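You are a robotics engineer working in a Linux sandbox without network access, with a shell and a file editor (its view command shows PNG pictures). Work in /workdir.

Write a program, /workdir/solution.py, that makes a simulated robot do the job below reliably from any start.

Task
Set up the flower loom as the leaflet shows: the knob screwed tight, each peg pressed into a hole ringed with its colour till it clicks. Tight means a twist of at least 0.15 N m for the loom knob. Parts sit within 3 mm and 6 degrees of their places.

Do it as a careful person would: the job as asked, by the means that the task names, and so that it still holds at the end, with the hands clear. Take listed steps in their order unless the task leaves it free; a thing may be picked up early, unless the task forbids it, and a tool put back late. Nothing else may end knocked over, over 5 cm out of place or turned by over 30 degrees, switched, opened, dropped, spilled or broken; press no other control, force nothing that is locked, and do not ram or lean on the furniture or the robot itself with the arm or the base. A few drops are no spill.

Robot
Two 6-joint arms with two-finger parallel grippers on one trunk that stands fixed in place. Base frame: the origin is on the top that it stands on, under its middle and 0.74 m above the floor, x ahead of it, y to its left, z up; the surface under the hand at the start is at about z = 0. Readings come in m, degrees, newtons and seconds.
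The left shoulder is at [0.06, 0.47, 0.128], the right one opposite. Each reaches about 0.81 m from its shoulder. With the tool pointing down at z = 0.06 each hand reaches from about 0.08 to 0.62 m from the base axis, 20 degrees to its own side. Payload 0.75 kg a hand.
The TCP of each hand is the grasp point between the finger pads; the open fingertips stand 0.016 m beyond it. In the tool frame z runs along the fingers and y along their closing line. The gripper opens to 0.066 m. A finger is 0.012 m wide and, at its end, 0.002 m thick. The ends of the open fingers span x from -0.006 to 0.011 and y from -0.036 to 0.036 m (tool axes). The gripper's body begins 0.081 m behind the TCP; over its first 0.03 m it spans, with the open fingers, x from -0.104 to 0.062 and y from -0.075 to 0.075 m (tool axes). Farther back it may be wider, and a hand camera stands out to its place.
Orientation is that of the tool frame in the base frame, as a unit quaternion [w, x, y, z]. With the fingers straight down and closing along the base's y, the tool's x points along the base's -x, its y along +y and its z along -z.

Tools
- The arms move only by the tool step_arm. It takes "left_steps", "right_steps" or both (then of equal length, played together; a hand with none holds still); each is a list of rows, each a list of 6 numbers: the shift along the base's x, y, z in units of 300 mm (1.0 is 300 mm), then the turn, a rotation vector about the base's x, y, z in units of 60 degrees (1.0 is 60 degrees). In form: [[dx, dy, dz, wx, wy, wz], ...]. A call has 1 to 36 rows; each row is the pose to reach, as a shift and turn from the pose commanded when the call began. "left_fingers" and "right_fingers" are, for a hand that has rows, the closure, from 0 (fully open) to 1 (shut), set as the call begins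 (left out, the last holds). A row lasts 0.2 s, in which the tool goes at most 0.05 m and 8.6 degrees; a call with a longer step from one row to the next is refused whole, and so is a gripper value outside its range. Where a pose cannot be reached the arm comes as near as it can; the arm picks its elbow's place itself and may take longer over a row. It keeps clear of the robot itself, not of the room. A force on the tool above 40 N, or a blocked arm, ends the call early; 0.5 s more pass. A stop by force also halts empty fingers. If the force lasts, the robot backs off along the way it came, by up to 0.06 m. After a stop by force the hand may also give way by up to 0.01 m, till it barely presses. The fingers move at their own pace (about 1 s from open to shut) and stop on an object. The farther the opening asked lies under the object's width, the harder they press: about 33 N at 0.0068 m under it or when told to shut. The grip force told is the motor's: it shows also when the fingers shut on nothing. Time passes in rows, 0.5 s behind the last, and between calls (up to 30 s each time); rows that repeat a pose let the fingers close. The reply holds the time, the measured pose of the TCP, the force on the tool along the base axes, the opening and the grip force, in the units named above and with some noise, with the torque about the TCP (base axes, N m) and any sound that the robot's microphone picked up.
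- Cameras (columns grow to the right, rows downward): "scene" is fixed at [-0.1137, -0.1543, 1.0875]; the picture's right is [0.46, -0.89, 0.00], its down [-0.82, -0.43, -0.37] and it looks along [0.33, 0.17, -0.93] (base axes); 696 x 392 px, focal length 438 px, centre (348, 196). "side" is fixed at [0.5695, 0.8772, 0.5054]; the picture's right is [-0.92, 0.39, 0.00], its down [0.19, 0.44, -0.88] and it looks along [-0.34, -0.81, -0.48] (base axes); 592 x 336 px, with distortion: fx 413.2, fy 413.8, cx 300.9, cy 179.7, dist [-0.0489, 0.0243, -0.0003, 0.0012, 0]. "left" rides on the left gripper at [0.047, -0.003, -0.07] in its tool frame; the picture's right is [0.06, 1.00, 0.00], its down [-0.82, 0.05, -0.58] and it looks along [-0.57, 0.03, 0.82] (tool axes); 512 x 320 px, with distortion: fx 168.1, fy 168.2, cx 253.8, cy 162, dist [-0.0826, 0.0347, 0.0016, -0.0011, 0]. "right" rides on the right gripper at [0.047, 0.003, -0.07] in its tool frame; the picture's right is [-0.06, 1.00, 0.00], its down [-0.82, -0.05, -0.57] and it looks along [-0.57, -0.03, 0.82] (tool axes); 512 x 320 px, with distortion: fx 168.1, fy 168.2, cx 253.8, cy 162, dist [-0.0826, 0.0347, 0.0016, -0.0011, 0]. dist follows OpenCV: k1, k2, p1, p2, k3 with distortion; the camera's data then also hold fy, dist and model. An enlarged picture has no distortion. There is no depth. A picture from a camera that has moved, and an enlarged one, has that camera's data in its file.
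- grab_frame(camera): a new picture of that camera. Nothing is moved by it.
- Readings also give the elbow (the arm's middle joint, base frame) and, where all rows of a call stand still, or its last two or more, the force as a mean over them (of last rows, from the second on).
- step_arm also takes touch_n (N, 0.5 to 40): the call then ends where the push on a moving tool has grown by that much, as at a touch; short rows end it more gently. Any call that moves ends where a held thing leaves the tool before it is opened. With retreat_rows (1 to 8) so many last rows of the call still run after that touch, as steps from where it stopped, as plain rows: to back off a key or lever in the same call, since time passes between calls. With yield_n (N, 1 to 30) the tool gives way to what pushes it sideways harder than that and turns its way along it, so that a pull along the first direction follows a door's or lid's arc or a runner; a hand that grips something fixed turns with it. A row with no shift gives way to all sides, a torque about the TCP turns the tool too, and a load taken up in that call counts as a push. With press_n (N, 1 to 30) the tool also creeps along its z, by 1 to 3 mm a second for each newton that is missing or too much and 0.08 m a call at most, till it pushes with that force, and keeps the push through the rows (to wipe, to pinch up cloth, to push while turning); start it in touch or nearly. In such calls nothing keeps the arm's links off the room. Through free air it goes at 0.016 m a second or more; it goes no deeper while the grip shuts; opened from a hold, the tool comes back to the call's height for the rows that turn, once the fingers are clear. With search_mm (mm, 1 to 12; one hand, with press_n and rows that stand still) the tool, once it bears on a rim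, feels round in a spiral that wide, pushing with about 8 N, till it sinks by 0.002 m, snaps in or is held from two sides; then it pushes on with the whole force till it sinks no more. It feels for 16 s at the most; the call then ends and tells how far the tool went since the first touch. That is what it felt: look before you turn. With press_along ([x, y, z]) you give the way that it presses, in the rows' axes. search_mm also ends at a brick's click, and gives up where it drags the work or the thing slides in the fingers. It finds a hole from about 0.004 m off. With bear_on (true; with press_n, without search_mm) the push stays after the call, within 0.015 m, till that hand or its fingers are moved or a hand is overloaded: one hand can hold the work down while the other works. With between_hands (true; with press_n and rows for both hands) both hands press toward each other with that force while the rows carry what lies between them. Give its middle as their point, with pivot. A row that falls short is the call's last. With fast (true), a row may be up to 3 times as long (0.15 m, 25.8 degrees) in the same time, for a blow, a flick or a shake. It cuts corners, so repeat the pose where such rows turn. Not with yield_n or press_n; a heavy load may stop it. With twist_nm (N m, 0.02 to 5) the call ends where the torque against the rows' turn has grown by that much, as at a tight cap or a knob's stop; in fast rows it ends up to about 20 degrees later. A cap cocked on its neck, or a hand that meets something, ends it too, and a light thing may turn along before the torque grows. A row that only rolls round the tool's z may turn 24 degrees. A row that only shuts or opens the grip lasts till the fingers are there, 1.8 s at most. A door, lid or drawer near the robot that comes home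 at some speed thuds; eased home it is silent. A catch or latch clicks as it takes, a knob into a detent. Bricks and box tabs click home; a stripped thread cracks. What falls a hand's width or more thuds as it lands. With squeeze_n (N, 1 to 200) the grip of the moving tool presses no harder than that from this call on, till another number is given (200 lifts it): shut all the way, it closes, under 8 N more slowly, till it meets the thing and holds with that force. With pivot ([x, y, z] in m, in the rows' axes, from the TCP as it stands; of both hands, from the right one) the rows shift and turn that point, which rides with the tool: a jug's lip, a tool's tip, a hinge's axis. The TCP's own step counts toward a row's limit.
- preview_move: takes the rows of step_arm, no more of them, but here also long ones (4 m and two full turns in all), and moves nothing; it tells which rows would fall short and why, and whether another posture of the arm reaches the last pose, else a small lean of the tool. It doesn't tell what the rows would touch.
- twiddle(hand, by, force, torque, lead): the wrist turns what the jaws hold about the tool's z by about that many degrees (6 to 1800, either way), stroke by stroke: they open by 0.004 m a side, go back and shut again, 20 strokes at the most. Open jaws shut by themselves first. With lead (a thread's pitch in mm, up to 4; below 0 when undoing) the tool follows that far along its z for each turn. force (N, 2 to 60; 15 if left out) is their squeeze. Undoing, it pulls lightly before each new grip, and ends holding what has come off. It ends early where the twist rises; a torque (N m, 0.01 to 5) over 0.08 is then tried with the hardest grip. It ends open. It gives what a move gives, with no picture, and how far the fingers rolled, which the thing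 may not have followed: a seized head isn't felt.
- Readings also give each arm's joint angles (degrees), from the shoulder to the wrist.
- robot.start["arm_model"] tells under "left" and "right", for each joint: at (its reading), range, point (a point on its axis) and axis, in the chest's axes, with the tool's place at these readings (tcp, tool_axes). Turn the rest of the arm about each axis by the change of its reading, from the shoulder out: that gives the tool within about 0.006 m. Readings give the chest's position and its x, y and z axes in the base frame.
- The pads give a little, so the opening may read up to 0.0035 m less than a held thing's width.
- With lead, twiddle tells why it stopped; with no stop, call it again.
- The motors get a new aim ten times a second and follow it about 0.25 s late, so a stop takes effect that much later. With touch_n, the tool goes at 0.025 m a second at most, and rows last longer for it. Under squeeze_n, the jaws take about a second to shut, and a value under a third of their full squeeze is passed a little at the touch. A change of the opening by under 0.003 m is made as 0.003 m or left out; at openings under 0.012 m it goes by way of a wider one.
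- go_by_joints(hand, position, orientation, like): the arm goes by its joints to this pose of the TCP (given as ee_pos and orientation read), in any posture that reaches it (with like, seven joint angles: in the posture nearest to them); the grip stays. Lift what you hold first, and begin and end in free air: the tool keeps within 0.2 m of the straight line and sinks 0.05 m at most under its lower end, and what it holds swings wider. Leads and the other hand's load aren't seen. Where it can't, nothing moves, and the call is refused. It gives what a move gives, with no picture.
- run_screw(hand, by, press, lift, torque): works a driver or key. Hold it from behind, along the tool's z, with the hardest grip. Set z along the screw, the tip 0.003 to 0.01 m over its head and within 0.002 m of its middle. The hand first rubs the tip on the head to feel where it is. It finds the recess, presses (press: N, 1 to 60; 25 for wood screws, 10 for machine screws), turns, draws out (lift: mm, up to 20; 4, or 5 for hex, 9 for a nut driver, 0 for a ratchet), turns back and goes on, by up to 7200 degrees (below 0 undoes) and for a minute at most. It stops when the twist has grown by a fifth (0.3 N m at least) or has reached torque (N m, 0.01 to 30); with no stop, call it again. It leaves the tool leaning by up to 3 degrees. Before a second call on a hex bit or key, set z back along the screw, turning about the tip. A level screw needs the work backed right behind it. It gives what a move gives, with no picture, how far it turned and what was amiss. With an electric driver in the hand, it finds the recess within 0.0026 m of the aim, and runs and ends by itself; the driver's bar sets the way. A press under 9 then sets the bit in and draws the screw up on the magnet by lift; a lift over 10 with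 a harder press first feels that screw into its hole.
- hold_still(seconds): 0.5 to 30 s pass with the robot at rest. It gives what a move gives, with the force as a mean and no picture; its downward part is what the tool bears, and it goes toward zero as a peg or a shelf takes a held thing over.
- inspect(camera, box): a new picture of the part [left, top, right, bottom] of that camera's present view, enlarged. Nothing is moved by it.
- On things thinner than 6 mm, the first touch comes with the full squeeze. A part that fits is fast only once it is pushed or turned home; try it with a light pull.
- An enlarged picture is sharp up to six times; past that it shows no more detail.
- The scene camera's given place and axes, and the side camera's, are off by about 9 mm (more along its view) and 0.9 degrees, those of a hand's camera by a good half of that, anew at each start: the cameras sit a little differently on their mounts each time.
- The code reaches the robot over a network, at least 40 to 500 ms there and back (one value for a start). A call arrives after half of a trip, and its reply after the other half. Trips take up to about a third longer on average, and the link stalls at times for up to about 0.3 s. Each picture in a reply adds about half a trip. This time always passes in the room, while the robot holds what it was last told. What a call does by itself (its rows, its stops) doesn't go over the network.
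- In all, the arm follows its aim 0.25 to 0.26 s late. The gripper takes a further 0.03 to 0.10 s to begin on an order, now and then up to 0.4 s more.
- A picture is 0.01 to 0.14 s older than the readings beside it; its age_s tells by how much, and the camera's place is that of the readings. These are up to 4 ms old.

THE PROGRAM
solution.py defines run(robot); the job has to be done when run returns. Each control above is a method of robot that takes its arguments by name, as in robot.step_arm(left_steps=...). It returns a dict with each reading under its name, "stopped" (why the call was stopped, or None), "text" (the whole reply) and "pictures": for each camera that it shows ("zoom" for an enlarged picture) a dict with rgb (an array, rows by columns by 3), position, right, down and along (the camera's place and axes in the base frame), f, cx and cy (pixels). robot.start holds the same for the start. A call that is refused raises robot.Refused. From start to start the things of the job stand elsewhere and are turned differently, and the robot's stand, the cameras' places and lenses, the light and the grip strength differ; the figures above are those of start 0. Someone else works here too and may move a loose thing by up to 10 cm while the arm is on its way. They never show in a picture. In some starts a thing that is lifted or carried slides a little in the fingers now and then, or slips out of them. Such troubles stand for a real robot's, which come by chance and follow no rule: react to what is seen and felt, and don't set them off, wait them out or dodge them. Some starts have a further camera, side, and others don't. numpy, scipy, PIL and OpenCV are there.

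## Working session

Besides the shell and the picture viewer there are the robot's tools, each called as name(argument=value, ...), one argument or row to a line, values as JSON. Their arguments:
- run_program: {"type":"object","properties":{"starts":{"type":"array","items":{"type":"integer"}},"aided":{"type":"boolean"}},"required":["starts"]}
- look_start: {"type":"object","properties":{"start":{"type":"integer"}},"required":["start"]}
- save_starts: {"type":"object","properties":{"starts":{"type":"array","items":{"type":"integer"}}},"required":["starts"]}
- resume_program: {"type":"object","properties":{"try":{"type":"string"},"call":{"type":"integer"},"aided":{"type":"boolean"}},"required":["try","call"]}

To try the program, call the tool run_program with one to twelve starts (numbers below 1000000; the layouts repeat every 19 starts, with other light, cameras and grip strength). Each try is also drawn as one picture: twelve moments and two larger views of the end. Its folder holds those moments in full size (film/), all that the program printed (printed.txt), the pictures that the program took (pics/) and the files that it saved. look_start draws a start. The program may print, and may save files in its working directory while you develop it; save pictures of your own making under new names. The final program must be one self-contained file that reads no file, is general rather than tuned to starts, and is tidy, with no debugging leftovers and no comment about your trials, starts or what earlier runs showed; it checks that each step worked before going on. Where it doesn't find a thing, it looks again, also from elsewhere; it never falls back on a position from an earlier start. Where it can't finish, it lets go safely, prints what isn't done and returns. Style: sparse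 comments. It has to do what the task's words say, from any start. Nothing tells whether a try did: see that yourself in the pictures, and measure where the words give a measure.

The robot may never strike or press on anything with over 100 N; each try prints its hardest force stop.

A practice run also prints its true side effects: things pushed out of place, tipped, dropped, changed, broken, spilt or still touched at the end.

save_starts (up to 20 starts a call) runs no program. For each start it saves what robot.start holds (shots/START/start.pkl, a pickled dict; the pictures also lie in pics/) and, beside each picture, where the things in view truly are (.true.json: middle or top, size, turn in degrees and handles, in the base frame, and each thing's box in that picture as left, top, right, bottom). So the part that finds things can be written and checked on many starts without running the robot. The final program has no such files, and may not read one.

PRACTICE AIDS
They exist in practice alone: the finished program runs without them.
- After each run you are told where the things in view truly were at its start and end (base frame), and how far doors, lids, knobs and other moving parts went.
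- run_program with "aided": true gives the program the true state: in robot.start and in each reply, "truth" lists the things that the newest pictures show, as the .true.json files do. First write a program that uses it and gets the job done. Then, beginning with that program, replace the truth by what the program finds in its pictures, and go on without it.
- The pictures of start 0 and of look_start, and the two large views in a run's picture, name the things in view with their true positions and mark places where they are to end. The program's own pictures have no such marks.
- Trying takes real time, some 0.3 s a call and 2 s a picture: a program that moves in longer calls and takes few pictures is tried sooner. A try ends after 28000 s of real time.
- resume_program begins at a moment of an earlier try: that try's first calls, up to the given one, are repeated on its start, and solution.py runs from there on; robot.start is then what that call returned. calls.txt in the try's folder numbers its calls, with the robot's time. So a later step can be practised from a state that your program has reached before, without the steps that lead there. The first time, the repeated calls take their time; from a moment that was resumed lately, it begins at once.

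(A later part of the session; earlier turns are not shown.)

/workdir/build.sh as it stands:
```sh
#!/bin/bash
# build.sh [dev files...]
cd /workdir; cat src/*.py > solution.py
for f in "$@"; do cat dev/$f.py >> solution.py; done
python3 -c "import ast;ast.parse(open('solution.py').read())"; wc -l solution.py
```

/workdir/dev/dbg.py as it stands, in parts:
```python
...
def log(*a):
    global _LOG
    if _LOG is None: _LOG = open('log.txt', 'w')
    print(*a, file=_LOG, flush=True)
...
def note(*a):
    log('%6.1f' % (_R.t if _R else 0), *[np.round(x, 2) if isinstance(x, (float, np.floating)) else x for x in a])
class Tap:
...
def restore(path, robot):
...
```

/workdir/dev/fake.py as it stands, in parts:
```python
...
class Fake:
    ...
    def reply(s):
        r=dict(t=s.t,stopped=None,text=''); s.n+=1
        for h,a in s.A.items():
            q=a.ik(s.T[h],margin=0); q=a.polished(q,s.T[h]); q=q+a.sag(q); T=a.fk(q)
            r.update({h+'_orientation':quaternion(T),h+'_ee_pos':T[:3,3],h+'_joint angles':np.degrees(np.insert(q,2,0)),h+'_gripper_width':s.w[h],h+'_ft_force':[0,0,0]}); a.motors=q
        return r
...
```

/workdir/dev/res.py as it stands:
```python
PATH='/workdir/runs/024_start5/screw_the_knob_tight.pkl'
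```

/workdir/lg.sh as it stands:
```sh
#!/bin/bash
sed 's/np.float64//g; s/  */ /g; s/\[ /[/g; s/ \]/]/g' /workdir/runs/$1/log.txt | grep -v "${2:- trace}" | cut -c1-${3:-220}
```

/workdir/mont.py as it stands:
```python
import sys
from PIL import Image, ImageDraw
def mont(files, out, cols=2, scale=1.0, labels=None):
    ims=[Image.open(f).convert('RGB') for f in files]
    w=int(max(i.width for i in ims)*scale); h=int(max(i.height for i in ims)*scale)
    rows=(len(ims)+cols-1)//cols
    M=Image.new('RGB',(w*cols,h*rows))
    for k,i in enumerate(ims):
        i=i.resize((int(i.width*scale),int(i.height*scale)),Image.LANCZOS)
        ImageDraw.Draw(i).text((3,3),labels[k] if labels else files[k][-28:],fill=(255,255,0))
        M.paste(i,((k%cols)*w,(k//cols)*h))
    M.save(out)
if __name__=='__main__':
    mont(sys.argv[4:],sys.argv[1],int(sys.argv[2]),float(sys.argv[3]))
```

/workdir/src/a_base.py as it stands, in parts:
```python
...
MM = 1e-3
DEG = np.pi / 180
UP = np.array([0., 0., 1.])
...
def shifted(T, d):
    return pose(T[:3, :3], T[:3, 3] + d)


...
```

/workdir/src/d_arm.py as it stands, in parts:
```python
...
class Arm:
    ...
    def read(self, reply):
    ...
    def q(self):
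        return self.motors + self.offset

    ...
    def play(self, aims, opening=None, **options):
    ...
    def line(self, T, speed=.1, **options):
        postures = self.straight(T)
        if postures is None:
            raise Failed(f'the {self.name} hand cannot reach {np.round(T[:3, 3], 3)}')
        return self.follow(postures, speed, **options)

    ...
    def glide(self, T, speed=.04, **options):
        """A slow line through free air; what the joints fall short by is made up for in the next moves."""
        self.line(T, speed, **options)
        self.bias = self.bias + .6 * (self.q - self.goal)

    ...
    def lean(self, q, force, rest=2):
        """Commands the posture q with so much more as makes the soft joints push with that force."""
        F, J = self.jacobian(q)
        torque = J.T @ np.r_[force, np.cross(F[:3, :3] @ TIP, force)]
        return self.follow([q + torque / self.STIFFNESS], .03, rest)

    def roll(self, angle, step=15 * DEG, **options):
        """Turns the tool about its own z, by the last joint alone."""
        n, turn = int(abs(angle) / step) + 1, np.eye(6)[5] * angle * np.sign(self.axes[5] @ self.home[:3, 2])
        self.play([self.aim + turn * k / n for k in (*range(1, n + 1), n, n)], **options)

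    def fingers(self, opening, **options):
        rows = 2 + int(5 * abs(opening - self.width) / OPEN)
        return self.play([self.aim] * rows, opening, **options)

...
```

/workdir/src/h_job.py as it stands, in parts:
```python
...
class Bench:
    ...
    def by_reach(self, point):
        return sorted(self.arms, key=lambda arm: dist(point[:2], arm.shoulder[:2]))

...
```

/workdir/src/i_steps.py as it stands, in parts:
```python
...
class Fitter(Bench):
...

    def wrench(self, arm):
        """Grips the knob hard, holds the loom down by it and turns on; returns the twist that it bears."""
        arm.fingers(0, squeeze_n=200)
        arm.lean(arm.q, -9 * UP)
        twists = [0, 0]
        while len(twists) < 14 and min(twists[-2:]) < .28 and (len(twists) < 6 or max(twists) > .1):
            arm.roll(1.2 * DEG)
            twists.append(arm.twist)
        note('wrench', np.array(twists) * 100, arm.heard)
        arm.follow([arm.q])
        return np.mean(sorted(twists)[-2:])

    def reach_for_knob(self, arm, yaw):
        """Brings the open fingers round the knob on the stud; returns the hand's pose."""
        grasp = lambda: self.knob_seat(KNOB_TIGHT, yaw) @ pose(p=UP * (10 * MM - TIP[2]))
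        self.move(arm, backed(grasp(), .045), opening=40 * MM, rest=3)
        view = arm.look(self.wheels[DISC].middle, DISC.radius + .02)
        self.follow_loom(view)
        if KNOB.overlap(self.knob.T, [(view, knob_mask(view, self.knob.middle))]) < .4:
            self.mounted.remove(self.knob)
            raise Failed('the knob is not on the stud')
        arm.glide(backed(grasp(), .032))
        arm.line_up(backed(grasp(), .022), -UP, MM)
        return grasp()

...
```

```bash
cd /workdir && cat > dev/x_knob2.py <<'E'
def truth(J, tag):
    o = J.robot.grab_frame(camera='scene')
    note(tag, [(t['name'][5:], np.round(np.array(t['centre'])*1e3,1), t['yaw']) for t in o.get('truth', []) if t['name'] in ('loom base','loom knob')] or o.get('truth'))
def run(robot):
    t = Tap(robot)
    self = J = restore(PATH, t)
    arm = self.by_reach(self.knob.middle)[0]
    yaw = np.arctan2(*(self.knob.middle - arm.shoulder)[1::-1]) + 1
    truth(J, 'start')
    def still(n=4):
        tw = []
        for _ in range(n):
            arm.play([arm.aim]); tw.append(arm.twist * 100)
        return np.array(tw)
    for deeper in (-3, 0, 4, 8):
        G = shifted(self.reach_for_knob(arm, yaw), -UP * deeper * MM)
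        arm.glide(G)
        arm.roll(2 * DEG)
        free = still()
        arm.fingers(0, squeeze_n=200)
        note('depth', deeper, (arm.T - G)[:3, 3] * 1e3, arm.width * 1e3, arm.reply[arm.name+'_finger_force'], 'free', free)
        for step in (3, 10, 20):
            arm.roll(step * 2 * DEG - 1e-6, step * DEG)
            note('  roll', step, arm.twist * 100, (arm.goal - arm.q)[5] / DEG, still(), (arm.goal - arm.q)[5] / DEG, arm.force)
        truth(J, ' after')
        for limit in (.15, .2, .25, .3):
            arm.fingers(34 * MM); arm.line(G); arm.fingers(0)
            try:
                arm.roll(30 * DEG, 4 * DEG, twist_nm=limit)
                note('  no stop', limit, arm.twist * 100)
                break
            except Stopped:
                note('  stop', limit, arm.twist * 100)
        truth(J, ' after')
        arm.fingers(40 * MM)
        arm.line(shifted(arm.T, UP * .04))
    G = shifted(self.reach_for_knob(arm, yaw - 1), -UP * 6 * MM)
    arm.glide(G); arm.fingers(0)
    for sign in (-1, 1):
        for k in range(9):
            arm.roll(sign * 3 * DEG)
            note('curve', sign, arm.q[5] / DEG, (arm.goal - arm.q)[5] / DEG, still(3).mean())
            truth(J, '     ')
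    arm.fingers(34 * MM)
    o = t.twiddle(hand=arm.name, by=90, force=60, torque=.3)
    log(o['text'][:1500])
    truth(J, 'twiddled')
E
./build.sh dbg res x_knob2
```

```text
2127 solution.py
```

resume_program(
  try="024_start5",
  call=278,
  aided=true,
)

```text
start 5: the program crashed; ended at 678 s after 66 calls; force stops 0; side effects: none; picture: runs/031_start5/film.png
truly, at the start (base frame, m): loom base middle [0.341, -0.008, 0.035], turned 62.0 degrees; loom ring middle [0.41, 0.351, 0.013], turned -2.0 degrees; loom disc middle [0.375, -0.25, 0.021], turned 97.0 degrees; loom knob middle [0.416, -0.401, 0.014], turned -75.0 degrees; loom peg middle [0.155, -0.195, 0.006], turned 119.0 degrees; loom peg middle [0.249, 0.279, 0.024], turned -88.0 degrees; loom peg middle [0.115, 0.351, 0.006], turned 8.0 degrees; loom peg middle [0.479, -0.262, 0.012], turned -111.0 degrees; loom peg middle [0.27, 0.207, 0.006], turned 172.0 degrees; loom peg middle [0.303, -0.348, 0.012], turned 179.0 degrees; loom peg middle [0.267, -0.217, 0.012], turned -10.0 degrees; loom peg middle [0.267, 0.396, 0.012], turned -9.0 degrees; loom peg middle [0.159, 0.239, 0.006], turned -24.0 degrees; loom peg middle [0.242, -0.183, 0.01], turned -165.0 degrees; loom peg middle [0.291, 0.415, 0.012], turned -125.0 degrees; loom peg middle [0.092, -0.283, 0.006], turned -77.0 degrees
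truly, at the end (base frame, m): loom base middle [0.349, 0.007, 0.035], turned 58.0 degrees; loom ring middle [0.349, 0.007, 0.035], turned -32.0 degrees; loom disc middle [0.349, 0.007, 0.043], turned 147.0 degrees; loom knob middle [0.349, 0.007, 0.068], turned -11.0 degrees; loom peg middle [0.155, -0.195, 0.006], turned 119.0 degrees; loom peg middle [0.25, 0.279, 0.024], turned -88.0 degrees; loom peg middle [0.115, 0.351, 0.006], turned 8.0 degrees; loom peg middle [0.479, -0.262, 0.012], turned -111.0 degrees; loom peg middle [0.27, 0.207, 0.006], turned 172.0 degrees; loom peg middle [0.303, -0.348, 0.012], turned 179.0 degrees; loom peg middle [0.267, 0.396, 0.012], turned -9.0 degrees; loom peg middle [0.159, 0.239, 0.006], turned -24.0 degrees; loom peg middle [0.242, -0.183, 0.01], turned -165.0 degrees; loom peg middle [0.291, 0.415, 0.012], turned -125.0 degrees; loom peg middle [0.092, -0.283, 0.006], turned -77.0 degrees; loom peg middle [0.466, -0.334, 0.012], turned -92.0 degrees
Traceback (most recent call last):
  File "solution.py", line 2103, in run
    arm.roll(step * 2 * DEG - 1e-6, step * DEG)
    ~~~~~~~~^^^^^^^^^^^^^^^^^^^^^^^^^^^^^^^^^^^
  File "solution.py", line 721, in roll
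    self.play([self.aim + turn * k / n for k in (*range(1, n + 1), n, n)], **options)
    ~~~~~~~~~^^^^^^^^^^^^^^^^^^^^^^^^^^^^^^^^^^^^^^^^^^^^^^^^^^^^^^^^^^^^^^^^^^^^^^^^
  File "solution.py", line 653, in play
    raise Stopped(f'the {self.name} arm was stopped: {self.reply["stopped"] or "out of reach"}')
<run_path>.Stopped: the right arm was stopped: stopped in row 4 (right hand): the held thing left the tool; the commanded pose is now the measured one
```

```bash
cd /workdir && ./lg.sh $(ls runs | tail -1) trace 260 | sed 's/array//g'
```

```text
 0.0 start [('base', ([340., -6., 35.]), 61.0), ('knob', ([340., -6., 68.]), -4.0)]
 589.3 follow [-0.4 0.1 0.1 0. 0.1 -0.]
 602.9 depth -3 [0.1 -0.5 -1.6] 26.9 26.2 free [2.1 2.9 1. 0.7]
 608.7 roll 3 20.86 1.15 [14.9 14. 13.1 14.8] 0.75 [3.8 7.5 5.1]
 614.3 roll 10 29.89 1.74 [23.7 21.2 18.8 16.1] 1.09 [-3.7 -7.1 -1.]
 620.0 roll 20 24.62 1.51 [18.6 17.7 17.7 15.8] 1.04 [-0.7 -0.7 2.8]
 620.0 after [('base', ([340., -7., 35.]), 61.0), ('knob', ([340., -7., 68.]), -7.0)]
 629.1 STOPPED step_arm stopped in row 3 (right hand): the torque grew by the amount asked; the commanded pose is now the measured one
 629.1 stop 0.15 -22.2
 635.0 STOPPED step_arm stopped in row 3 (right hand): the torque grew by the amount asked; the commanded pose is now the measured one
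 635.0 stop 0.2 -18.75
 642.8 no stop 0.25 1.73
 642.8 after [('base', ([340., -6., 35.]), 60.0), ('knob', ([340., -6., 68.]), -7.0)]
 651.3 follow [0.1 0.2 -0. 0. 0. -0.3]
 664.9 depth 0 [1. -1.4 -1.9] 26.9 25.9 free [1.4 0.3 -0.6 2.5]
 670.5 roll 3 33.84 1.83 [26.6 25.9 18.4 19.4] 1.36 [-0.8 -0.1 4.3]
 676.1 roll 10 20.43 1.24 [19.3 17.5 13.5 13.7] 0.92 [-1.1 -3.4 5.1]
 678.0 STOPPED step_arm stopped in row 4 (right hand): the held thing left the tool; the commanded pose is now the measured one
```

```bash
cd /workdir && python3 - <<'E'
import re
p='src/d_arm.py'; s=open(p).read()
s=s.replace('''    def roll(self, angle, step=15 * DEG, **options):''','''    def roll(self, angle, step=15 * DEG, rest=2):''')
s=s.replace('''self.play([self.aim + turn * k / n for k in (*range(1, n + 1), n, n)], **options)''','''self.play([self.aim + turn * k / n for k in [*range(1, n + 1)] + [n] * rest])''')
open(p,'w').write(s)
p='src/i_steps.py'; s=open(p).read()
a=s.index('    def wrench(self, arm):'); b=s.index('    def reach_for_knob')
s=s[:a]+'''    def wrench(self, arm):
        """Grips the knob hard and turns on till the pads slip; returns the twist that it bore."""
        arm.fingers(0, squeeze_n=200)
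        arm.lean(arm.q, -3 * UP)
        twists, peak = [], 0
        while len(twists) < (7 if peak > .1 else 3) and peak < .3:
            arm.roll(5 * DEG, 3 * DEG, rest=0)
            twists.append(arm.twist)
            peak = sum(sorted(twists)[-3:]) / 3
        note('wrench', np.array(twists) * 100, arm.heard)
        return peak

'''+s[b:]
open(p,'w').write(s)
E
for s in 0 1 2 3 4 5; do echo "== $s"; grep "FAILED\|stock\|seated\|STOPPED" runs/024_start$s/log.txt | sed 's/np.float64//g; s/  */ /g; s/step_arm stopped in row//; s/; the commanded.*//' | cut -c1-110 | grep -v "held thing" | head -24; done
```

```text
== 0
 132.0 stock [4, 4, 4, 4] [ 455.1 -322.6 14.1]
 607.9 seated disc 6 True [-0.9 -1.9 -0.9]
 702.4 seated disc 4 True [ 0. 0.5 -1.9]
 762.3 seated disc 2 True [-0.9 -0.2 -1.2]
 839.9 seated disc 0 True [-0.7 1.2 -1.8]
 918.5 seated disc 5 True [-0.9 0.1 -1.2]
 980.0 seated disc 3 True [-0.3 -0.4 -1.3]
1106.6 seated disc 1 False [-2.3 2. 0.9]
1111.3 FAILED Failed('a peg did not click')
1288.8 stock [0, 0, 2, 3] [305.1 3.8 68.6]
1288.8 FAILED Failed('no loose red peg was found that can be taken')
1441.6 FAILED Failed('the ring is not where it was')
1587.4 FAILED Failed('the ring is not where it was')
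1652.5 FAILED Failed('the ring is not where it was')
1720.8 FAILED Failed('the ring is not where it was')
== 1
 164.5 stock [4, 4, 4, 4] [ 231.6 -405.6 13.3]
 869.2 FAILED Failed('the knob does not get tight')
1097.5 stock [4, 3, 3, 4] [287.7 30.7 73.7]
1183.6 seated disc 4 True [ 0.7 -0.7 -1.2]
1253.2 seated disc 6 True [-0.1 0.4 -0.4]
1329.0 seated disc 2 True [-0.6 0.6 -1.4]
1402.3 seated disc 0 True [-0.8 -0.2 -0.9]
1436.2 STOPPED  4 (left hand): the force on the tool passed its limit at 53 N (the readings are from after the
1436.2 FAILED Stopped('the left arm was stopped: stopped in row 4 (left hand): the force on the tool passed it
1670.3 stock [0, 3, 3, 4] [287.2 30.5 66.5]
1744.9 seated disc 3 True [-1. -0.3 -0.8]
1810.9 FAILED Missed('a red peg is not where it should be')
2044.5 stock [0, 2, 3, 4] [287.2 30.4 66.7]
2221.9 FAILED Missed('a red peg is not where it should be')
2329.2 stock [0, 3, 4, 4] [287.4 30. 66.9]
2392.6 FAILED Missed('a red peg is not where it should be')
2512.5 stock [0, 3, 4, 4] [287.4 29.8 67.2]
2591.3 seated disc 7 True [-0.2 -1. -1.2]
2640.3 FAILED Missed('a red peg is not where it should be')
2751.1 stock [0, 2, 4, 4] [287.2 29.7 67.1]
2897.7 seated disc 5 True [-0.6 -2.1 -5.9]
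2936.9 STOPPED  4 (left hand): the force on the tool passed its limit at 52 N (the readings are from after the
2936.9 FAILED Stopped('the left arm was stopped: stopped in row 4 (left hand): the force on the tool passed it
3166.8 stock [0, 1, 3, 4] [287.1 30.2 66.2]
== 2
 146.8 stock [4, 4, 4, 4] [ 334.3 -339.5 10.2]
 634.2 seated disc 2 True [-0. -0.1 -1.3]
 707.8 seated disc 4 True [-0.3 0.1 -1.6]
 772.0 seated disc 0 True [-0.3 1.2 -2.7]
 851.4 seated disc 6 False [-3.2 -2.9 -5.5]
1064.8 stock [0, 3, 2, 3] [314.2 -22.6 65.8]
1064.8 FAILED Failed('no loose purple peg was found that can be taken')
1276.3 stock [0, 3, 2, 3] [313.9 -22.9 65.7]
1276.3 FAILED Failed('no loose purple peg was found that can be taken')
1497.6 stock [0, 3, 2, 3] [314. -22.6 66. ]
1497.6 FAILED Failed('no loose purple peg was found that can be taken')
1722.1 stock [0, 3, 2, 3] [314.2 -22.6 65.7]
1722.1 FAILED Failed('no loose purple peg was found that can be taken')
1950.2 stock [0, 3, 2, 3] [314.1 -22.8 65.9]
1950.2 FAILED Failed('no loose purple peg was found that can be taken')
== 3
 173.1 stock [4, 4, 4, 4] [ 302.5 -227. 14. ]
 731.5 seated disc 0 True [-0. 6.2 -8.4]
 806.0 seated disc 2 True [ 1.1 -0.1 -0.7]
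 884.6 seated disc 4 True [ 0. 0.3 -1.1]
 965.9 seated disc 6 True [ 0.4 0.8 -0.9]
 994.4 STOPPED  5 (left hand): the force on the tool passed its limit at 48 N (the readings are from after the
 994.4 FAILED Stopped('the left arm was stopped: stopped in row 5 (left hand): the force on the tool passed it
1111.7 FAILED Failed('the ring is not where it was')
1214.9 FAILED Failed('the ring is not where it was')
1318.0 FAILED Failed('the ring is not where it was')
1420.0 FAILED Failed('the ring is not where it was')
1523.4 FAILED Failed('the ring is not where it was')
== 4
 233.1 stock [4, 4, 4, 4] [ 306.4 -452.1 15.8]
 647.2 seated disc 2 True [ 0.9 0.6 -1. ]
 713.8 seated disc 4 True [-0.6 -0.7 -1.2]
 814.7 seated disc 6 False [-0.2 -1.5 0.5]
 819.2 FAILED Failed('a peg did not click')
1010.2 stock [1, 4, 3, 3] [329.9 -24.3 66.9]
1062.9 seated disc 0 True [-0.8 0.1 0.4]
1067.1 FAILED Failed('no loose purple peg was found that can be taken')
1259.6 stock [0, 4, 3, 3] [329.9 -24.3 66.7]
1259.6 FAILED Failed('no loose purple peg was found that can be taken')
1452.8 stock [0, 4, 3, 4] [329.9 -24.3 66.6]
1452.8 FAILED Failed('no loose purple peg was found that can be taken')
1643.5 stock [0, 4, 3, 3] [330. -24.2 67.1]
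1643.5 FAILED Failed('no loose purple peg was found that can be taken')
1839.6 stock [0, 4, 3, 3] [329.8 -24.4 66.7]
1839.6 FAILED Failed('no loose purple peg was found that can be taken')
2046.5 stock [0, 4, 3, 3] [329.8 -24.4 66.8]
2046.5 FAILED Failed('no loose purple peg was found that can be taken')
== 5
 160.2 stock [4, 4, 4, 4] [ 414.7 -403.3 14.8]
 646.3 seated disc 0 True [-0.9 0.9 -4. ]
 785.0 seated disc 4 False [-1.6 0.8 -2.5]
 790.2 FAILED Failed('a peg did not click')
 891.3 stock [3, 4, 4, 4] [344.4 -7.7 67.4]
 966.6 seated disc 2 True [ 0.2 0.2 -0.9]
1038.0 seated disc 6 True [-1.1 0.4 -1.7]
1107.7 seated disc 4 True [ 0.5 0.7 -0.7]
1174.2 seated disc 1 True [ 0.1 -0. -1. ]
1291.1 FAILED Missed('the fingers missed the peg')
1535.3 stock [0, 3, 4, 4] [343.8 -7. 67.7]
1584.6 STOPPED  1 (left hand): the force on the tool passed its limit at 50 N (the readings are from after the
1584.6 FAILED Stopped('the left arm was stopped: stopped in row 1 (left hand): the force on the tool passed it
1684.4 stock [0, 3, 4, 4] [344. -6.9 67.6]
1782.5 seated disc 7 True [-1.4 1. 1. ]
1950.7 FAILED Failed('no loose red peg was found that can be taken')
2050.2 stock [0, 2, 4, 4] [344. -7. 67.7]
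2197.6 STOPPED  19 (left hand): the arm was blocked (arm near the robot's body)
2197.6 FAILED Stopped("the left arm was stopped: stopped in row 19 (left hand): the arm was blocked (arm near 
2301.7 stock [0, 2, 4, 4] [344. -7.2 67.4]
2476.4 FAILED Failed('no loose red peg was found that can be taken')
2703.3 stock [0, 1, 4, 4] [344.1 -6.9 67.7]
2837.5 STOPPED  8 (left hand): the force on the tool passed its limit at 48 N (the readings are from after the
2837.5 FAILED Stopped('the left arm was stopped: stopped in row 8 (left hand): the force on the tool passed it
```

```bash
cd /workdir && cat pic.py; ./lg.sh 024_start1 " trace" 200 | awk '$1>1749 && $1<1812 || $1>2180 && $1<2223 || $1>2595 && $1<2642'
```

```text
import sys,glob,re,subprocess
# pic.py RUN t0 t1 [cols scale]: montage of the pictures taken between two robot times
run,t0,t1=sys.argv[1],float(sys.argv[2]),float(sys.argv[3])
import json,os
fs=sorted(glob.glob(f'runs/{run}/pics/*_zoom.png'),key=lambda f:int(os.path.basename(f).split('_')[0]))
ts=[float(l.split()[1]) for l in open(f'runs/{run}/calls.txt') if 'inspect' in l]
if len(ts)!=len(fs): print('counts',len(ts),len(fs))
ts=ts[-len(fs):]
sel=[(t,f) for t,f in zip(ts,fs) if t0<=t<=t1]
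print([(t,os.path.basename(f)[:-9]) for t,f in sel])
subprocess.run(['python3','mont.py','v/a.png',sys.argv[4] if len(sys.argv)>4 else '3',sys.argv[5] if len(sys.argv)>5 else '1']+[f for _,f in sel])
1749.8 saved red1 call 855
1749.8 STEP press in red peg 2
1757.2 pegs red [104.7 317.4 6.8] [74.1 67.1 2.9] before 1
1757.2 plan shaft 24.0 (4, 0.0) tool z [2.1 1.9 -100.]
1763.5 hover [0. 0.9 -0.7] [74.5 66.7 -0.]
1770.8 take peg [0.5 -0.3 -4.4] width 23.8 [0.5 -0.3 -4.4]
1783.3 pegs red [259.6 314.5 13.4] [20.6 -97.9 0.2] before 1
1783.3 plan shaft 13.0 ((-2.352278849506383), 0.9747559464372322) tool z [20.4 4.1 -97.8]
1790.8 hover [0.5 -0.4 -1.1] [20.7 -97.8 -2.1]
1801.6 take peg [-3.6 1.8 -5.] width 10.0 [-3.6 1.8 -5.]
1810.9 FAILED Missed('a red peg is not where it should be')
2186.5 pegs red [261.2 304.1 12.6] [-18.3 -98.3 -2.4] before 1
2186.5 plan shaft 13.0 ((-2.290801354868052), 1.4471142573439957) tool z [0.4 2.4 -100.]
2193.9 hover [-0.1 -0.8 -0.5] [-18.6 -98.2 -4.3]
2211.8 take peg [0.1 0.2 -5.9] width 11.0 [0.1 0.2 -5.9]
2221.9 FAILED Missed('a red peg is not where it should be')
2596.3 saved red2 call 1254
2596.3 STEP press in red peg 3
2603.8 pegs red [104.6 316.9 6.5] [74.3 66.9 1.5] before 1
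2603.8 plan shaft 24.0 (4, 0.608784660506361) tool z [20.3 18.3 -96.2]
2610.1 hover [0.2 1.1 -0.3] [74.6 66.6 -0.6]
2629.7 take peg [-0.9 6.6 -2.2] width 7.7 [-1.6 7.5 -1.1]
2640.3 FAILED Missed('a red peg is not where it should be')
```

```bash
cd /workdir && ./lg.sh 024_start0 "XXX" 200 | awk '$1>1100 && $1<1600'; echo; ./lg.sh 024_start3 "XXX" 200 | awk '$1>960 && $1<1220'
```

```text
1101.3 press 7 [-0.5 0.7 1.3] [0.2 -1. 10.2] 10.5 
1103.0 press 12 [-1. 1.1 1.1] [5.6 -8.3 13.9] 10.5 
1104.8 press 17 [-1. 1. 1.1] [4.4 -4.5 17.4] 10.5 
1106.6 press 22 [-1.7 1.3 0.9] [8.7 -13.7 22.9] 10.5 
1106.6 seated disc 1 False [-2.3 2. 0.9]
1111.3 FAILED Failed('a peg did not click')
1186.4 trace 15 [12 12 12 12 12 12 12 11]
1186.4 studied ring [304. 2. 41.7] 0.17 -20.17
1192.5 pegs teal [169.9 -173.2 7.6] [97.1 22. 9.4] before 2
1285.6 trace 14 [12 12 12 11 12 12 12 12]
1285.6 studied ring [304.2 2.5 42.6] 0.57 -20.17
1288.8 pegs yellow [237.9 192.6 7.] [98.6 6.6 -15.3] before 5
1288.8 stock [0, 0, 2, 3] [305.1 3.8 68.6]
1288.8 STEP press in red peg 3
1288.8 FAILED Failed('no loose red peg was found that can be taken')
1361.6 trace 5 [0 11 12 12 12 8 0 0]
1361.6 studied ring [304.1 2.8 41.8] 0.35 -20.03
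1368.5 pegs yellow [237.7 193.7 6.1] [99.9 -0. -5.4] before 3
1441.6 trace 4 [5 0 0 0 0 0 12 12]
1441.6 studied ring [303.2 3.3 41.8] 0.18 -20.3
1441.6 FAILED Failed('the ring is not where it was')
1495.4 trace 4 [12 11 12 7 11 3 6 7]
1495.4 studied ring [303.6 2.7 39.5] 0.55 -20.23
1502.4 pegs yellow [235.6 192.9 4.3] [99.6 0.2 8.5] before 0
1587.4 trace 0 [0 0 0 0 0 0 0 0]
1587.4 studied ring [304.4 3.6 42.1] 0.01 -21.11
1587.4 FAILED Failed('the ring is not where it was')

 961.4 set_on 3.0 [1.2 -1. 7.2] [0.7 -1.9 6.9] 
 963.8 press 7 [0.3 -0.1 2.8] [2.8 -3.5 14.8] 10.6 
 965.9 press 12 [-0.8 1.3 -0.9] [2.6 -5.9 15.8] 10.6 heard: snap
 965.9 seated disc 6 True [0.4 0.8 -0.9]
 971.0 saved purple4 call 445
 971.0 STEP press in red peg 1
 979.2 pegs red [231.1 346. 12.7] [25.5 96.7 2.6] red [169.9 300.3 5.9] [-45.7 -88.9 -0.9] teal [255.1 377.4 12.] [99.8 6.2 -0.2] before 3
 979.2 plan shaft 13.0 ((-2.5658725546187746), 0.13999999999999999) tool z [0.7 2.5 -100.]
 988.2 hover [0.3 0.6 -0.8] [25.7 96.6 0.2]
 994.4 STOPPED step_arm stopped in row 5 (left hand): the force on the tool passed its limit at 48 N (the readings are from after the stop); the commanded pose is now the measured one
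 994.4 FAILED Stopped('the left arm was stopped: stopped in row 5 (left hand): the force on the tool passed its limit at 48 N (the readings are from after the stop); the commanded pose is now the meas
1111.7 trace 0 [0 0 0 0 0 0 0 0]
1111.7 studied ring [239.4 284.5 42.] 0.0 -41.52
1111.7 FAILED Failed('the ring is not where it was')
1214.9 trace 0 [0 0 0 0 0 0 0 0]
1214.9 studied ring [239.5 284.4 42.1] 0.0 -41.7
1214.9 FAILED Failed('the ring is not where it was')
```

```bash
cd /workdir && python3 pic.py 024_start0 1433 1442 2 .7; cp v/a.png v/b.png; python3 pic.py 024_start0 1578 1588 2 .7;  cp v/a.png v/c.png; python3 pic.py 024_start0 1180 1193 2 .7; python3 mont.py v/d.png 1 1 v/a.png v/b.png v/c.png
```

```text
[(1440.6, '898'), (1441.7, '900')]
[(1585.1, '1004'), (1587.5, '1006')]
[(1184.2, '723'), (1186.4, '725'), (1189.6, '727'), (1192.6, '729')]
```

View /workdir/v/d.png

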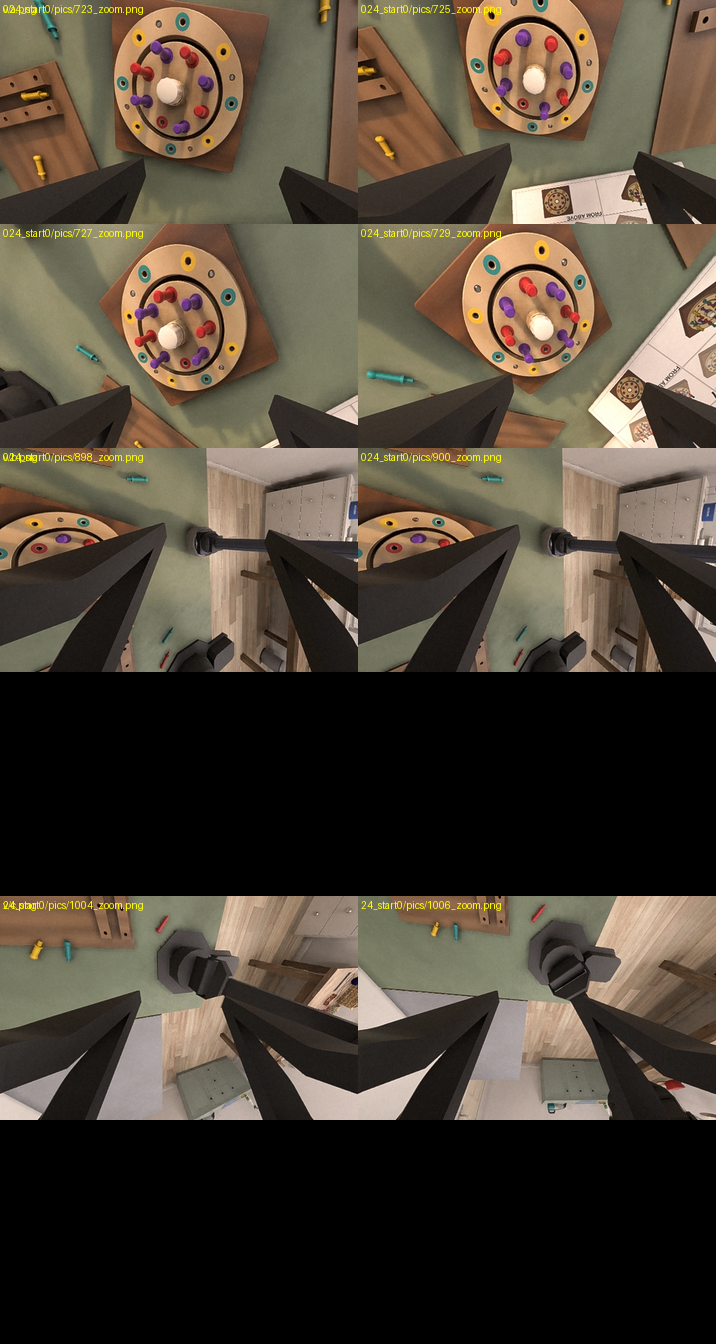

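```bash
cd /workdir && ./lg.sh 024_start5 " trace\|follow" 210 | awk '$1>1174 && $1<1295 || $1>1786 && $1<1952 || $1>2050 && $1<2200 || $1>2300 && $1<2480'; for s in 0 1 2 3 4 5; do grep "snap" runs/024_start$s/log.txt | awk '{printf "%s:%s ", $2,$3}'; echo; done
```

```text
1174.2 press 7 [-0.7 0.9 -1.] [0.7 -0.7 11.8] 10.5 heard: snap
1174.2 seated disc 1 True [0.1 -0. -1.]
1179.0 saved red1 call 575
1179.0 STEP press in red peg 2
1188.3 pegs red [189.8 467.9 6.6] [63.7 77.1 -0.2] before 1
1188.3 plan shaft 24.0 (4, 0.0) tool z [-0.1 -0.1 -100.]
1191.9 hover [0.2 0.3 -0.5] [63.8 77. -1.]
1205.4 take peg [-3.5 -6.6 -38.9] width 23.8 [-3.5 -6.6 -38.9]
1219.6 pegs red [140.4 300.8 4.6] [-68. -72.8 -8.3] before 1
1219.6 plan shaft 24.0 (4, 0.0) tool z [5.7 6.1 -99.7]
1236.7 pegs red [92.8 -282.6 5.8] [20.3 -97.9 1.1] before 1
1236.7 plan shaft 24.0 (4, 0.0) tool z [0.2 -1.1 -100.]
1244.5 hover [0.3 -0.8 -0.9] [20.1 -97.9 -1.1]
1252.3 take peg [0.4 -0.2 -0.4] width 7.7 [0.6 -0.1 -0.3]
1259.1 peg in hand right [22.9 0.1 10.9] [-100. 0.1 -0.3] -> [22.5 -0.3 13.6] [-99.9 0.5 -5.3]
1264.3 taker sees [-5.9 1.1 2.2] [19.2 -5. 98.]
1267.4 taker sees [0.1 0.4 2.9] [0. -4.3 99.9]
1287.8 take peg [-14. 35.1 -13.2] width 26.9 [-14. 35.1 -13.2]
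1291.1 FAILED Missed('the fingers missed the peg')
1787.4 saved red2 call 872
1787.4 STEP press in red peg 3
1795.5 pegs red [97.5 338.3 4.6] [-74. -67.3 -1.2] teal [115.9 362.6 4.7] [98.8 15.1 0.5] before 2
1795.5 plan shaft 18.0 (4, 1.3659285990699372) tool z [20. 18.2 -96.3]
1800.9 hover [-0.2 -0.6 -0.4] [-74.1 -67.2 -0.7]
1811.7 take peg [0.3 -0.9 -10.6] width 17.5 [0.3 -0.9 -10.6]
1825.5 pegs red [189.8 468.2 6.6] [63.7 77.1 -0.5] before 1
1825.5 plan shaft 24.0 (4, 0.13703866742979898) tool z [-0.3 -0.4 -100.]
1829.2 hover [-0. 0.1 -0.2] [63.4 77.3 -1.8]
1841.7 take peg [12.9 -2.6 -61.5] width 23.4 [12.9 -2.6 -61.5]
1854.5 pegs before 0
1863.5 pegs teal [270.6 207. 7.5] [-98.2 14.7 11.5] yellow [252.3 278.5 22.8] [97.4 0.9 -22.6] before 2
1872.7 pegs teal [273.4 205.5 2.6] [-97.5 17.9 13.2] yellow [252.9 278.1 23.3] [99.2 3.1 -12.4] before 2
1881.5 pegs teal [270.6 207.2 6.3] [-97.9 14.3 14.7] yellow [252.3 278.5 24.8] [99. 1.1 -13.8] before 2
1889.9 pegs teal [273.4 205.3 2.6] [-97.6 17.4 13.1] yellow [252.8 278. 23.1] [99.3 3.2 -11.] before 2
1898.7 pegs teal [274.2 205.8 2.2] [-97. 15.3 18.9] yellow [252.6 278.6 23.3] [98.8 1.3 -15.1] before 2
1907.3 pegs teal [273.4 205.4 2.4] [-97.9 16.9 11.6] yellow [252.9 278.1 23.3] [99.1 3.3 -13.] before 2
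1915.9 pegs teal [273.6 205.9 1.] [-98.6 12.5 11.2] yellow [252.4 278.5 23.3] [99.2 2.7 -12.4] before 2
1924.6 pegs teal [273.6 205.2 2.2] [-97.3 17.4 14.9] yellow [252.7 278. 23.1] [99.4 3.3 -10.7] before 2
1933.3 pegs teal [271.8 206.9 5.] [-98.2 14.8 11.5] yellow [252.3 278.5 24.1] [99.2 2.1 -12.5] before 2
1942.0 pegs teal [273.2 205.4 3.2] [-97.3 18.1 14.4] yellow [252.7 277.9 23.1] [99.5 3.5 -9.1] before 2
1950.7 pegs teal [274.2 206. 1.4] [-98.5 13.1 11.3] yellow [252.1 278.7 23.] [98.4 1. -17.8] before 2
1950.7 FAILED Failed('no loose red peg was found that can be taken')
2050.2 pegs teal [278.7 216.3 -4.6] [-99.7 6.9 4.7] before 1
2050.2 stock [0, 2, 4, 4] [344. -7. 67.7]
2050.2 STEP press in red peg 3
2058.6 pegs red [97.2 338.2 6.1] [-74.6 -66.6 2.2] teal [115.9 362.4 4.7] [98.9 15. 1.1] before 2
2058.6 plan shaft 18.0 (4, 1.2394499538087245) tool z [17.7 15.9 -97.1]
2063.6 hover [0.1 -0.2 -0.7] [-74.6 -66.5 2.6]
2077.3 take peg [-2.6 -25.9 -67.5] width 18.2 [-2.6 -25.9 -67.5]
2091.2 pegs red [189.8 467.9 7.2] [63.5 77.2 -1.] before 1
2091.2 plan shaft 18.0 (4, 1.1014283612255715) tool z [-17.1 -20.8 -96.3]
2104.9 pegs red [97.1 338. 7.2] [-73.8 -67.3 4.] teal [115.8 362.6 5.2] [98.6 16.4 -2.2] before 2
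2104.9 plan shaft 18.0 (4, 1.1764443482726532) tool z [2.8 29.7 -95.4]
2110.1 hover [-0.3 -0.3 -0.4] [-73.4 -67.7 5.4]
2129.4 take peg [-0.9 -87.3 -74.7] width 18.5 [-0.9 -87.3 -74.7]
2141.9 pegs red [189.1 466.7 9.8] [63.7 77. -3.8] before 1
2141.9 plan shaft 18.0 (4, 0.8356658172258921) tool z [-18.4 10.4 -97.7]
2155.7 pegs red [97.1 337.6 6.1] [-74. -67.3 1.3] teal [116.2 362.7 4.] [98.7 16.3 -2.] before 2
2155.7 plan shaft 18.0 (4, 1.3091403783796085) tool z [-14.9 14.5 -97.8]
2161.4 hover [-0.3 -0.1 -0.2] [-73.7 -67.5 3.]
2189.7 take peg [-170.3 -52.8 -151.7] width 18.5 [-170.3 -52.8 -151.7]
2197.6 STOPPED step_arm stopped in row 19 (left hand): the arm was blocked (arm near the robot's body); the commanded pose is now the measured one
2197.6 FAILED Stopped("the left arm was stopped: stopped in row 19 (left hand): the arm was blocked (arm near the robot's body); the commanded pose is now the measured one")
2301.7 pegs teal [278.3 216.2 -3.8] [-99.7 7.6 3.3] before 1
2301.7 stock [0, 2, 4, 4] [344. -7.2 67.4]
2301.7 STEP press in red peg 3
2309.7 pegs red [189.7 467.9 6.7] [63.7 77.1 -0.1] before 1
2309.7 plan shaft 18.0 (4, 0.9672364945166531) tool z [-16.5 -20. -96.6]
2312.9 hover [0.4 0.4 -0.7] [63.7 77.1 -1.6]
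2328.0 take peg [-3.6 -5. -30.7] width 17.8 [-3.6 -5. -30.7]
2341.5 pegs red [97.5 338.4 6.] [-73.6 -67.5 -4.8] before 1
2341.5 plan shaft 18.0 ((3.7948733034557742), 0.9672364945166531) tool z [22.5 20.6 -95.2]
2346.9 hover [-0.4 -0.2 -0.5] [-74.2 -66.9 -4.5]
2361.5 take peg [1.3 -0.8 -17.3] width 16.8 [1.3 -0.8 -17.3]
2373.8 pegs yellow [268. 395.1 12.8] [11.8 98.8 9.9] before 1
2382.9 pegs red [189.5 468.6 9.5] [64.3 76.4 -5.] yellow [267.5 395. 14.] [4.5 98.5 16.4] yellow [256. 267.3 13.5] [98.9 14.2 3.9] before 4
2392.8 pegs yellow [268.7 395.3 11.3] [18.6 98.2 -1.6] before 1
2401.5 pegs red [189.5 468.5 7.7] [65.2 75.8 -2.9] yellow [268.9 395.3 11.7] [11.2 99.4 0.7] yellow [256.2 268.5 14.3] [99.2 11.7 3.7] before 3
2411.6 pegs yellow [268.2 395.2 11.9] [15.9 98.7 3.1] before 1
2420.5 pegs red [189.1 468.7 8.8] [65.6 75.3 -4.5] yellow [268.4 395.2 12.] [10. 99.2 7.4] yellow [254.1 272.6 18.9] [99.2 11.6 4.8] before 3
2430.8 pegs yellow [268.7 395.2 11.2] [18.5 98.3 -1.7] before 1
2439.7 pegs red [189.6 468.8 8.9] [64.3 74.6 -17.4] yellow [267.7 395.8 14.] [4.8 98.7 15.4] yellow [254.7 271.6 17.6] [99.7 7.9 1.1] before 3
2449.1 pegs yellow [267.7 395.3 12.7] [11.3 98.8 10.2] before 1
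2457.9 pegs red [189.3 468.5 8.6] [64.4 75.5 -12.] yellow [268.2 395.3 12.3] [10.1 99.4 3.] yellow [254.6 271.4 17.3] [98.8 13.3 7.2] before 3
2467.5 pegs yellow [268.1 395.4 12.1] [13.9 98.9 5.4] before 1
2476.4 pegs red [189.4 468.4 9.1] [64.9 75.3 -11.3] teal [263.2 231.3 31.7] [-98.9 5.5 -13.6] yellow [269.3 395.3 10.5] [16. 98.5 -6.2] yellow [255.5 268.4 14.6] [99.7 7.3 -2.2] before 3
2476.4 FAILED Failed('no loose red peg was found that can be taken')
press:7 press:7 press:7 press:17 press:7 press:7 
press:7 press:7 press:12 press:7 press:7 press:7 press:12 
press:7 press:7 press:12 
press:17 press:7 press:7 press:12 
press:7 press:7 press:7 
press:12 press:7 press:12 press:7 press:7 press:7 
```

```bash
cd /workdir && python3 - <<'E'
import re,numpy as np
np.set_printoptions(suppress=True,precision=1,linewidth=200)
A,B=[],[]
for s in range(6):
    prev=''
    L=open(f'runs/024_start{s}/log.txt').read().splitlines()
    for i,l in enumerate(L):
        m=re.search(r'take peg \[(.*?)\] width (\S+) \[(.*?)\]',l)
        if m:
            v=np.r_[np.fromstring(m[1],sep=' '),float(m[2]),np.fromstring(m[3],sep=' ')]
            if np.abs(v[:3]).max()<8:
                if 'taker' in L[i-1]:
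                    k=re.search(r'-> \[(.*?)\] \[(.*?)\]',L[i+1])
                    B.append(np.r_[s,v,np.fromstring(k[1],sep=' ') if k else [np.nan]*3,np.fromstring(k[2],sep=' ') if k else [np.nan]*3])
                else: A.append(np.r_[s,v])
print(np.array(A)); print(np.array(B))
E
```

```text
[[ 0.   0.6 -1.1 -0.9  7.6  0.5 -0.5 -0.8]
 [ 0.  -0.3 -0.3 -0.4 46.7 -1.   0.5 -0.5]
 [ 0.   0.1 -0.1 -0.7  7.6  0.1 -0.5 -0.6]
 [ 0.   0.  -0.7 -0.7  7.8 -0.1 -0.8  0. ]
 [ 0.   0.9 -1.1 -0.5  7.8  1.  -1.1  0.1]
 [ 0.  -1.3 -1.  -3.3  7.6 -2.2 -1.3 -2.6]
 [ 0.  -1.  -0.6 -0.7  8.4 -0.8  0.4 -0.5]
 [ 0.   0.9  2.1 -0.8  7.6  0.8  2.2 -0.3]
 [ 1.  -0.5  0.8 -0.8 10.6 -0.9  1.1 -0.3]
 [ 1.  -0.3  0.7 -0.7  7.8 -0.6  1.5 -0.5]
 [ 1.   0.  -0.1 -3.1  7.7 -0.1 -0.7 -2.5]
 [ 1.   0.5  0.5 -0.5  7.7  0.8 -1.1 -0.4]
 [ 1.  -1.8  0.3 -3.   7.7 -2.2 -3.1 -2.9]
 [ 1.   0.5 -0.3 -4.4 23.8  0.5 -0.3 -4.4]
 [ 1.  -3.6  1.8 -5.  10.  -3.6  1.8 -5. ]
 [ 1.  -0.5  0.5 -4.3 24.1 -0.5  0.5 -4.3]
 [ 1.  -0.7 -0.2 -6.3 11.3 -0.7 -0.2 -6.3]
 [ 1.  -0.   1.3 -4.  23.6 -0.   1.3 -4. ]
 [ 1.  -1.1 -0.2 -5.8 11.8 -1.1 -0.2 -5.8]
 [ 1.   0.1  0.2 -5.9 11.   0.1  0.2 -5.9]
 [ 1.  -0.6 -0.9 -1.   7.8 -0.6  4.  -0.6]
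 [ 1.  -3.9  0.8 -0.8  7.7 -4.4  1.1 -0.1]
 [ 1.  -0.9  6.6 -2.2  7.7 -1.6  7.5 -1.1]
 [ 1.   2.6  1.2 -0.5 46.8  1.9  6.7 -0.3]
 [ 1.  -0.8  3.3 -0.8  7.8 -0.7  2.7 -0.8]
 [ 1.  -1.4  0.3 -4.9 12.1 -1.4  0.3 -4.9]
 [ 1.  -2.5  1.3 -3.6  7.7 -2.2  1.5 -0.9]
 [ 2.  -1.3  0.  -0.3  7.8 -0.6  0.1  1. ]
 [ 2.  -1.   0.1  0.6  8.2 -0.9 -2.   0.4]
 [ 2.  -0.7  0.3 -0.5  7.5 -0.6  0.1 -0.2]
 [ 2.   0.2 -0.3 -1.3  7.5  2.1 -2.3 -1.8]
 [ 3.  -0.6 -0.2  0.4 10.4 -0.5 -0.6  1.8]
 [ 3.  -0.2  1.  -2.   7.6  0.4  1.3 -1.5]
 [ 3.  -0.4 -0.5 -0.2  7.8 -0.4 -0.4 -0.3]
 [ 3.   0.6  0.3 -0.7  7.8  1.  -1.7 -0.8]
 [ 4.   1.1  0.2 -2.   7.6  2.  -0.1 -1.8]
 [ 4.   0.1 -0.8 -3.8  7.6  2.7  1.2 -3.6]
 [ 4.  -0.3 -1.  -1.1 46.8 -0.2 -0.7 -1.1]
 [ 4.   0.5  0.4 -0.9  7.6  0.5  0.2 -0.9]
 [ 4.  -0.5  0.1 -0.5  7.6 -0.7 -2.5 -0.3]
 [ 5.   0.  -0.  -0.1  7.7 -0.8 -1.6 -0.2]
 [ 5.  -0.5 -0.4  0.3 46.9 -0.3 -0.6  0.3]
 [ 5.  -0.6 -1.1 -0.3  7.7 -0.4 -0.3 -0.1]
 [ 5.  -0.  -0.7 -1.   8.   1.5  0.4 -0.8]
 [ 5.   0.5 -0.8 -0.1  7.7  0.9  2.1 -0.2]
 [ 5.  -0.5  0.2 -0.6  7.7 -1.5  5.5 -0.5]
 [ 5.   0.9  0.7 -1.1  7.7  2.6 -0.5 -1.7]
 [ 5.   0.4 -0.2 -0.4  7.7  0.6 -0.1 -0.3]
 [ 5.  -0.2  0.5 -0.5  8.  -0.4 -7.3 -0.7]]
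[[ 0.   0.6  2.1  0.5 10.5 -0.5 -0.7  1.1  3.3 -0.   6.3 25.7  0.9 96.6]
 [ 0.   0.7  1.1  0.1 10.3 -0.4  0.2  0.1  4.2  0.   6.5 25.5  0.5 96.7]
 [ 0.   0.3 -0.2  0.3 10.5 -0.  -0.5  0.3  1.8  0.   9.  28.  -0.5 96. ]
 [ 0.   0.3 -1.4 -0.6 10.5 -0.5  0.3  0.7  3.7 -0.1  6.4 25.1  0.5 96.8]
 [ 0.   1.3 -0.2  0.3 10.5 -0.1 -0.2  0.8  2.5  0.   7.9 27.4  0.4 96.2]
 [ 0.   1.   1.5  0.5 10.5  0.6  0.2  0.4  1.9  0.1  7.7 27.2 -0.3 96.2]
 [ 0.  -0.3 -0.   0.4 10.5 -0.4 -0.6  0.8  3.2  0.1  7.  26.9 -0.5 96.3]
 [ 1.   0.9 -1.   0.4 10.7  1.  -1.2  0.2  1.4 -0.   8.1 26.8  1.2 96.3]
 [ 1.   0.9 -1.6 -0.2 10.7 -0.3  0.1  0.5  3.6  0.3  5.6 24.9 -0.  96.8]
 [ 1.   0.2 -0.4  0.1 10.7 -1.1  0.1  0.4  4.7  0.3  5.7 25.3 -1.1 96.7]
 [ 1.  -0.5 -0.7  0.6 10.7 -1.1 -1.2  0.8  3.7  0.4  6.6 26.2 -0.6 96.5]
 [ 1.  -2.2  0.9 -0.6 10.7 -3.6  1.3 -0.2  5.7  0.2  7.3 27.9 -0.6 96. ]
 [ 1.  -1.2 -0.2 -0.8 10.7 -0.8 -0.5 -0.1  4.1 -0.1  7.8 25.7  0.9 96.6]
 [ 1.   1.9 -1.2  0.5 10.4  0.4 -0.4  0.4  2.8 -0.3  6.8 25.6  1.2 96.7]
 [ 1.  -0.6  1.3  0.6 10.7 -2.7 -0.4  0.5  6.1  0.   6.2 26.9  0.1 96.3]
 [ 2.  -0.   0.4  0.  10.5 -0.3  0.4  0.1  3.9  0.5  5.8 24.  -0.5 97.1]
 [ 2.   0.9 -0.4 -0.1 10.5  0.5 -0.6  0.2  1.8  0.2  7.3 26.3  1.  96.5]
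 [ 2.   0.2  0.3 -0.1 10.5 -0.4  0.5  0.4  2.5  0.5  7.8 25.5 -0.9 96.7]
 [ 2.   3.3  0.6  0.9 10.5  2.4  0.1  1.6 -0.2  0.1  5.9 25.5  0.6 96.7]
 [ 3.   0.9 -0.9  0.1 10.4  0.3  1.5  0.4  1.1 -0.1 10.5 29.1  0.7 95.7]
 [ 3.   2.1 -0.4  1.  10.4  1.  -0.1  1.4  0.8 -0.4  6.9 26.3  0.8 96.5]
 [ 3.   0.3  0.6 -0.4 10.6 -0.7  1.   0.1  3.3 -0.1  7.9 27.3 -0.2 96.2]
 [ 4.   1.5  0.6 -0.3 10.6  0.5 -0.6 -0.2  1.  -0.  10.1 29.   0.1 95.7]
 [ 4.   1.2  0.1 -0.1 10.6 -1.5 -0.6  0.3  4.3  0.6  7.5 26.4  0.5 96.5]
 [ 4.   0.7 -0.1  0.7 10.6 -0.6 -1.1  1.1  2.3  0.6  7.9 27.4  0.3 96.2]
 [ 4.   1.3  0.8  1.1 10.6  1.1  0.7  0.9  1.  -0.1  7.1 26.8  0.4 96.3]
 [ 5.  -0.2 -0.2 -0.2 10.5 -0.8 -1.2 -0.1  5.1  0.1  3.9 23.2  0.2 97.3]
 [ 5.   1.4  1.  -0.  10.9 -0.2 -0.4  0.3  3.2 -0.   7.  25.4  0.2 96.7]
 [ 5.  -1.2 -0.2 -0.2 10.9 -1.2 -0.9 -0.2  5.2  0.1  6.1 23.6  0.4 97.2]
 [ 5.  -0.  -1.   0.1 10.5 -1.8 -0.3  0.1  3.8  0.2  7.4 27.  -0.4 96.3]
 [ 5.   0.8 -0.8  0.5 10.5 -0.9 -1.2  0.4  2.7  0.   9.2 27.2  0.9 96.2]
 [ 5.  -0.7 -1.2 -0.3 10.5 -1.4 -0.1 -0.   4.1  0.3  6.  24.8 -1.5 96.9]
 [ 5.  -1.1  0.3 -0.8 10.9 -2.4 -1.2 -1.1  3.7  0.2  6.8 27.4 -0.3 96.2]]
```

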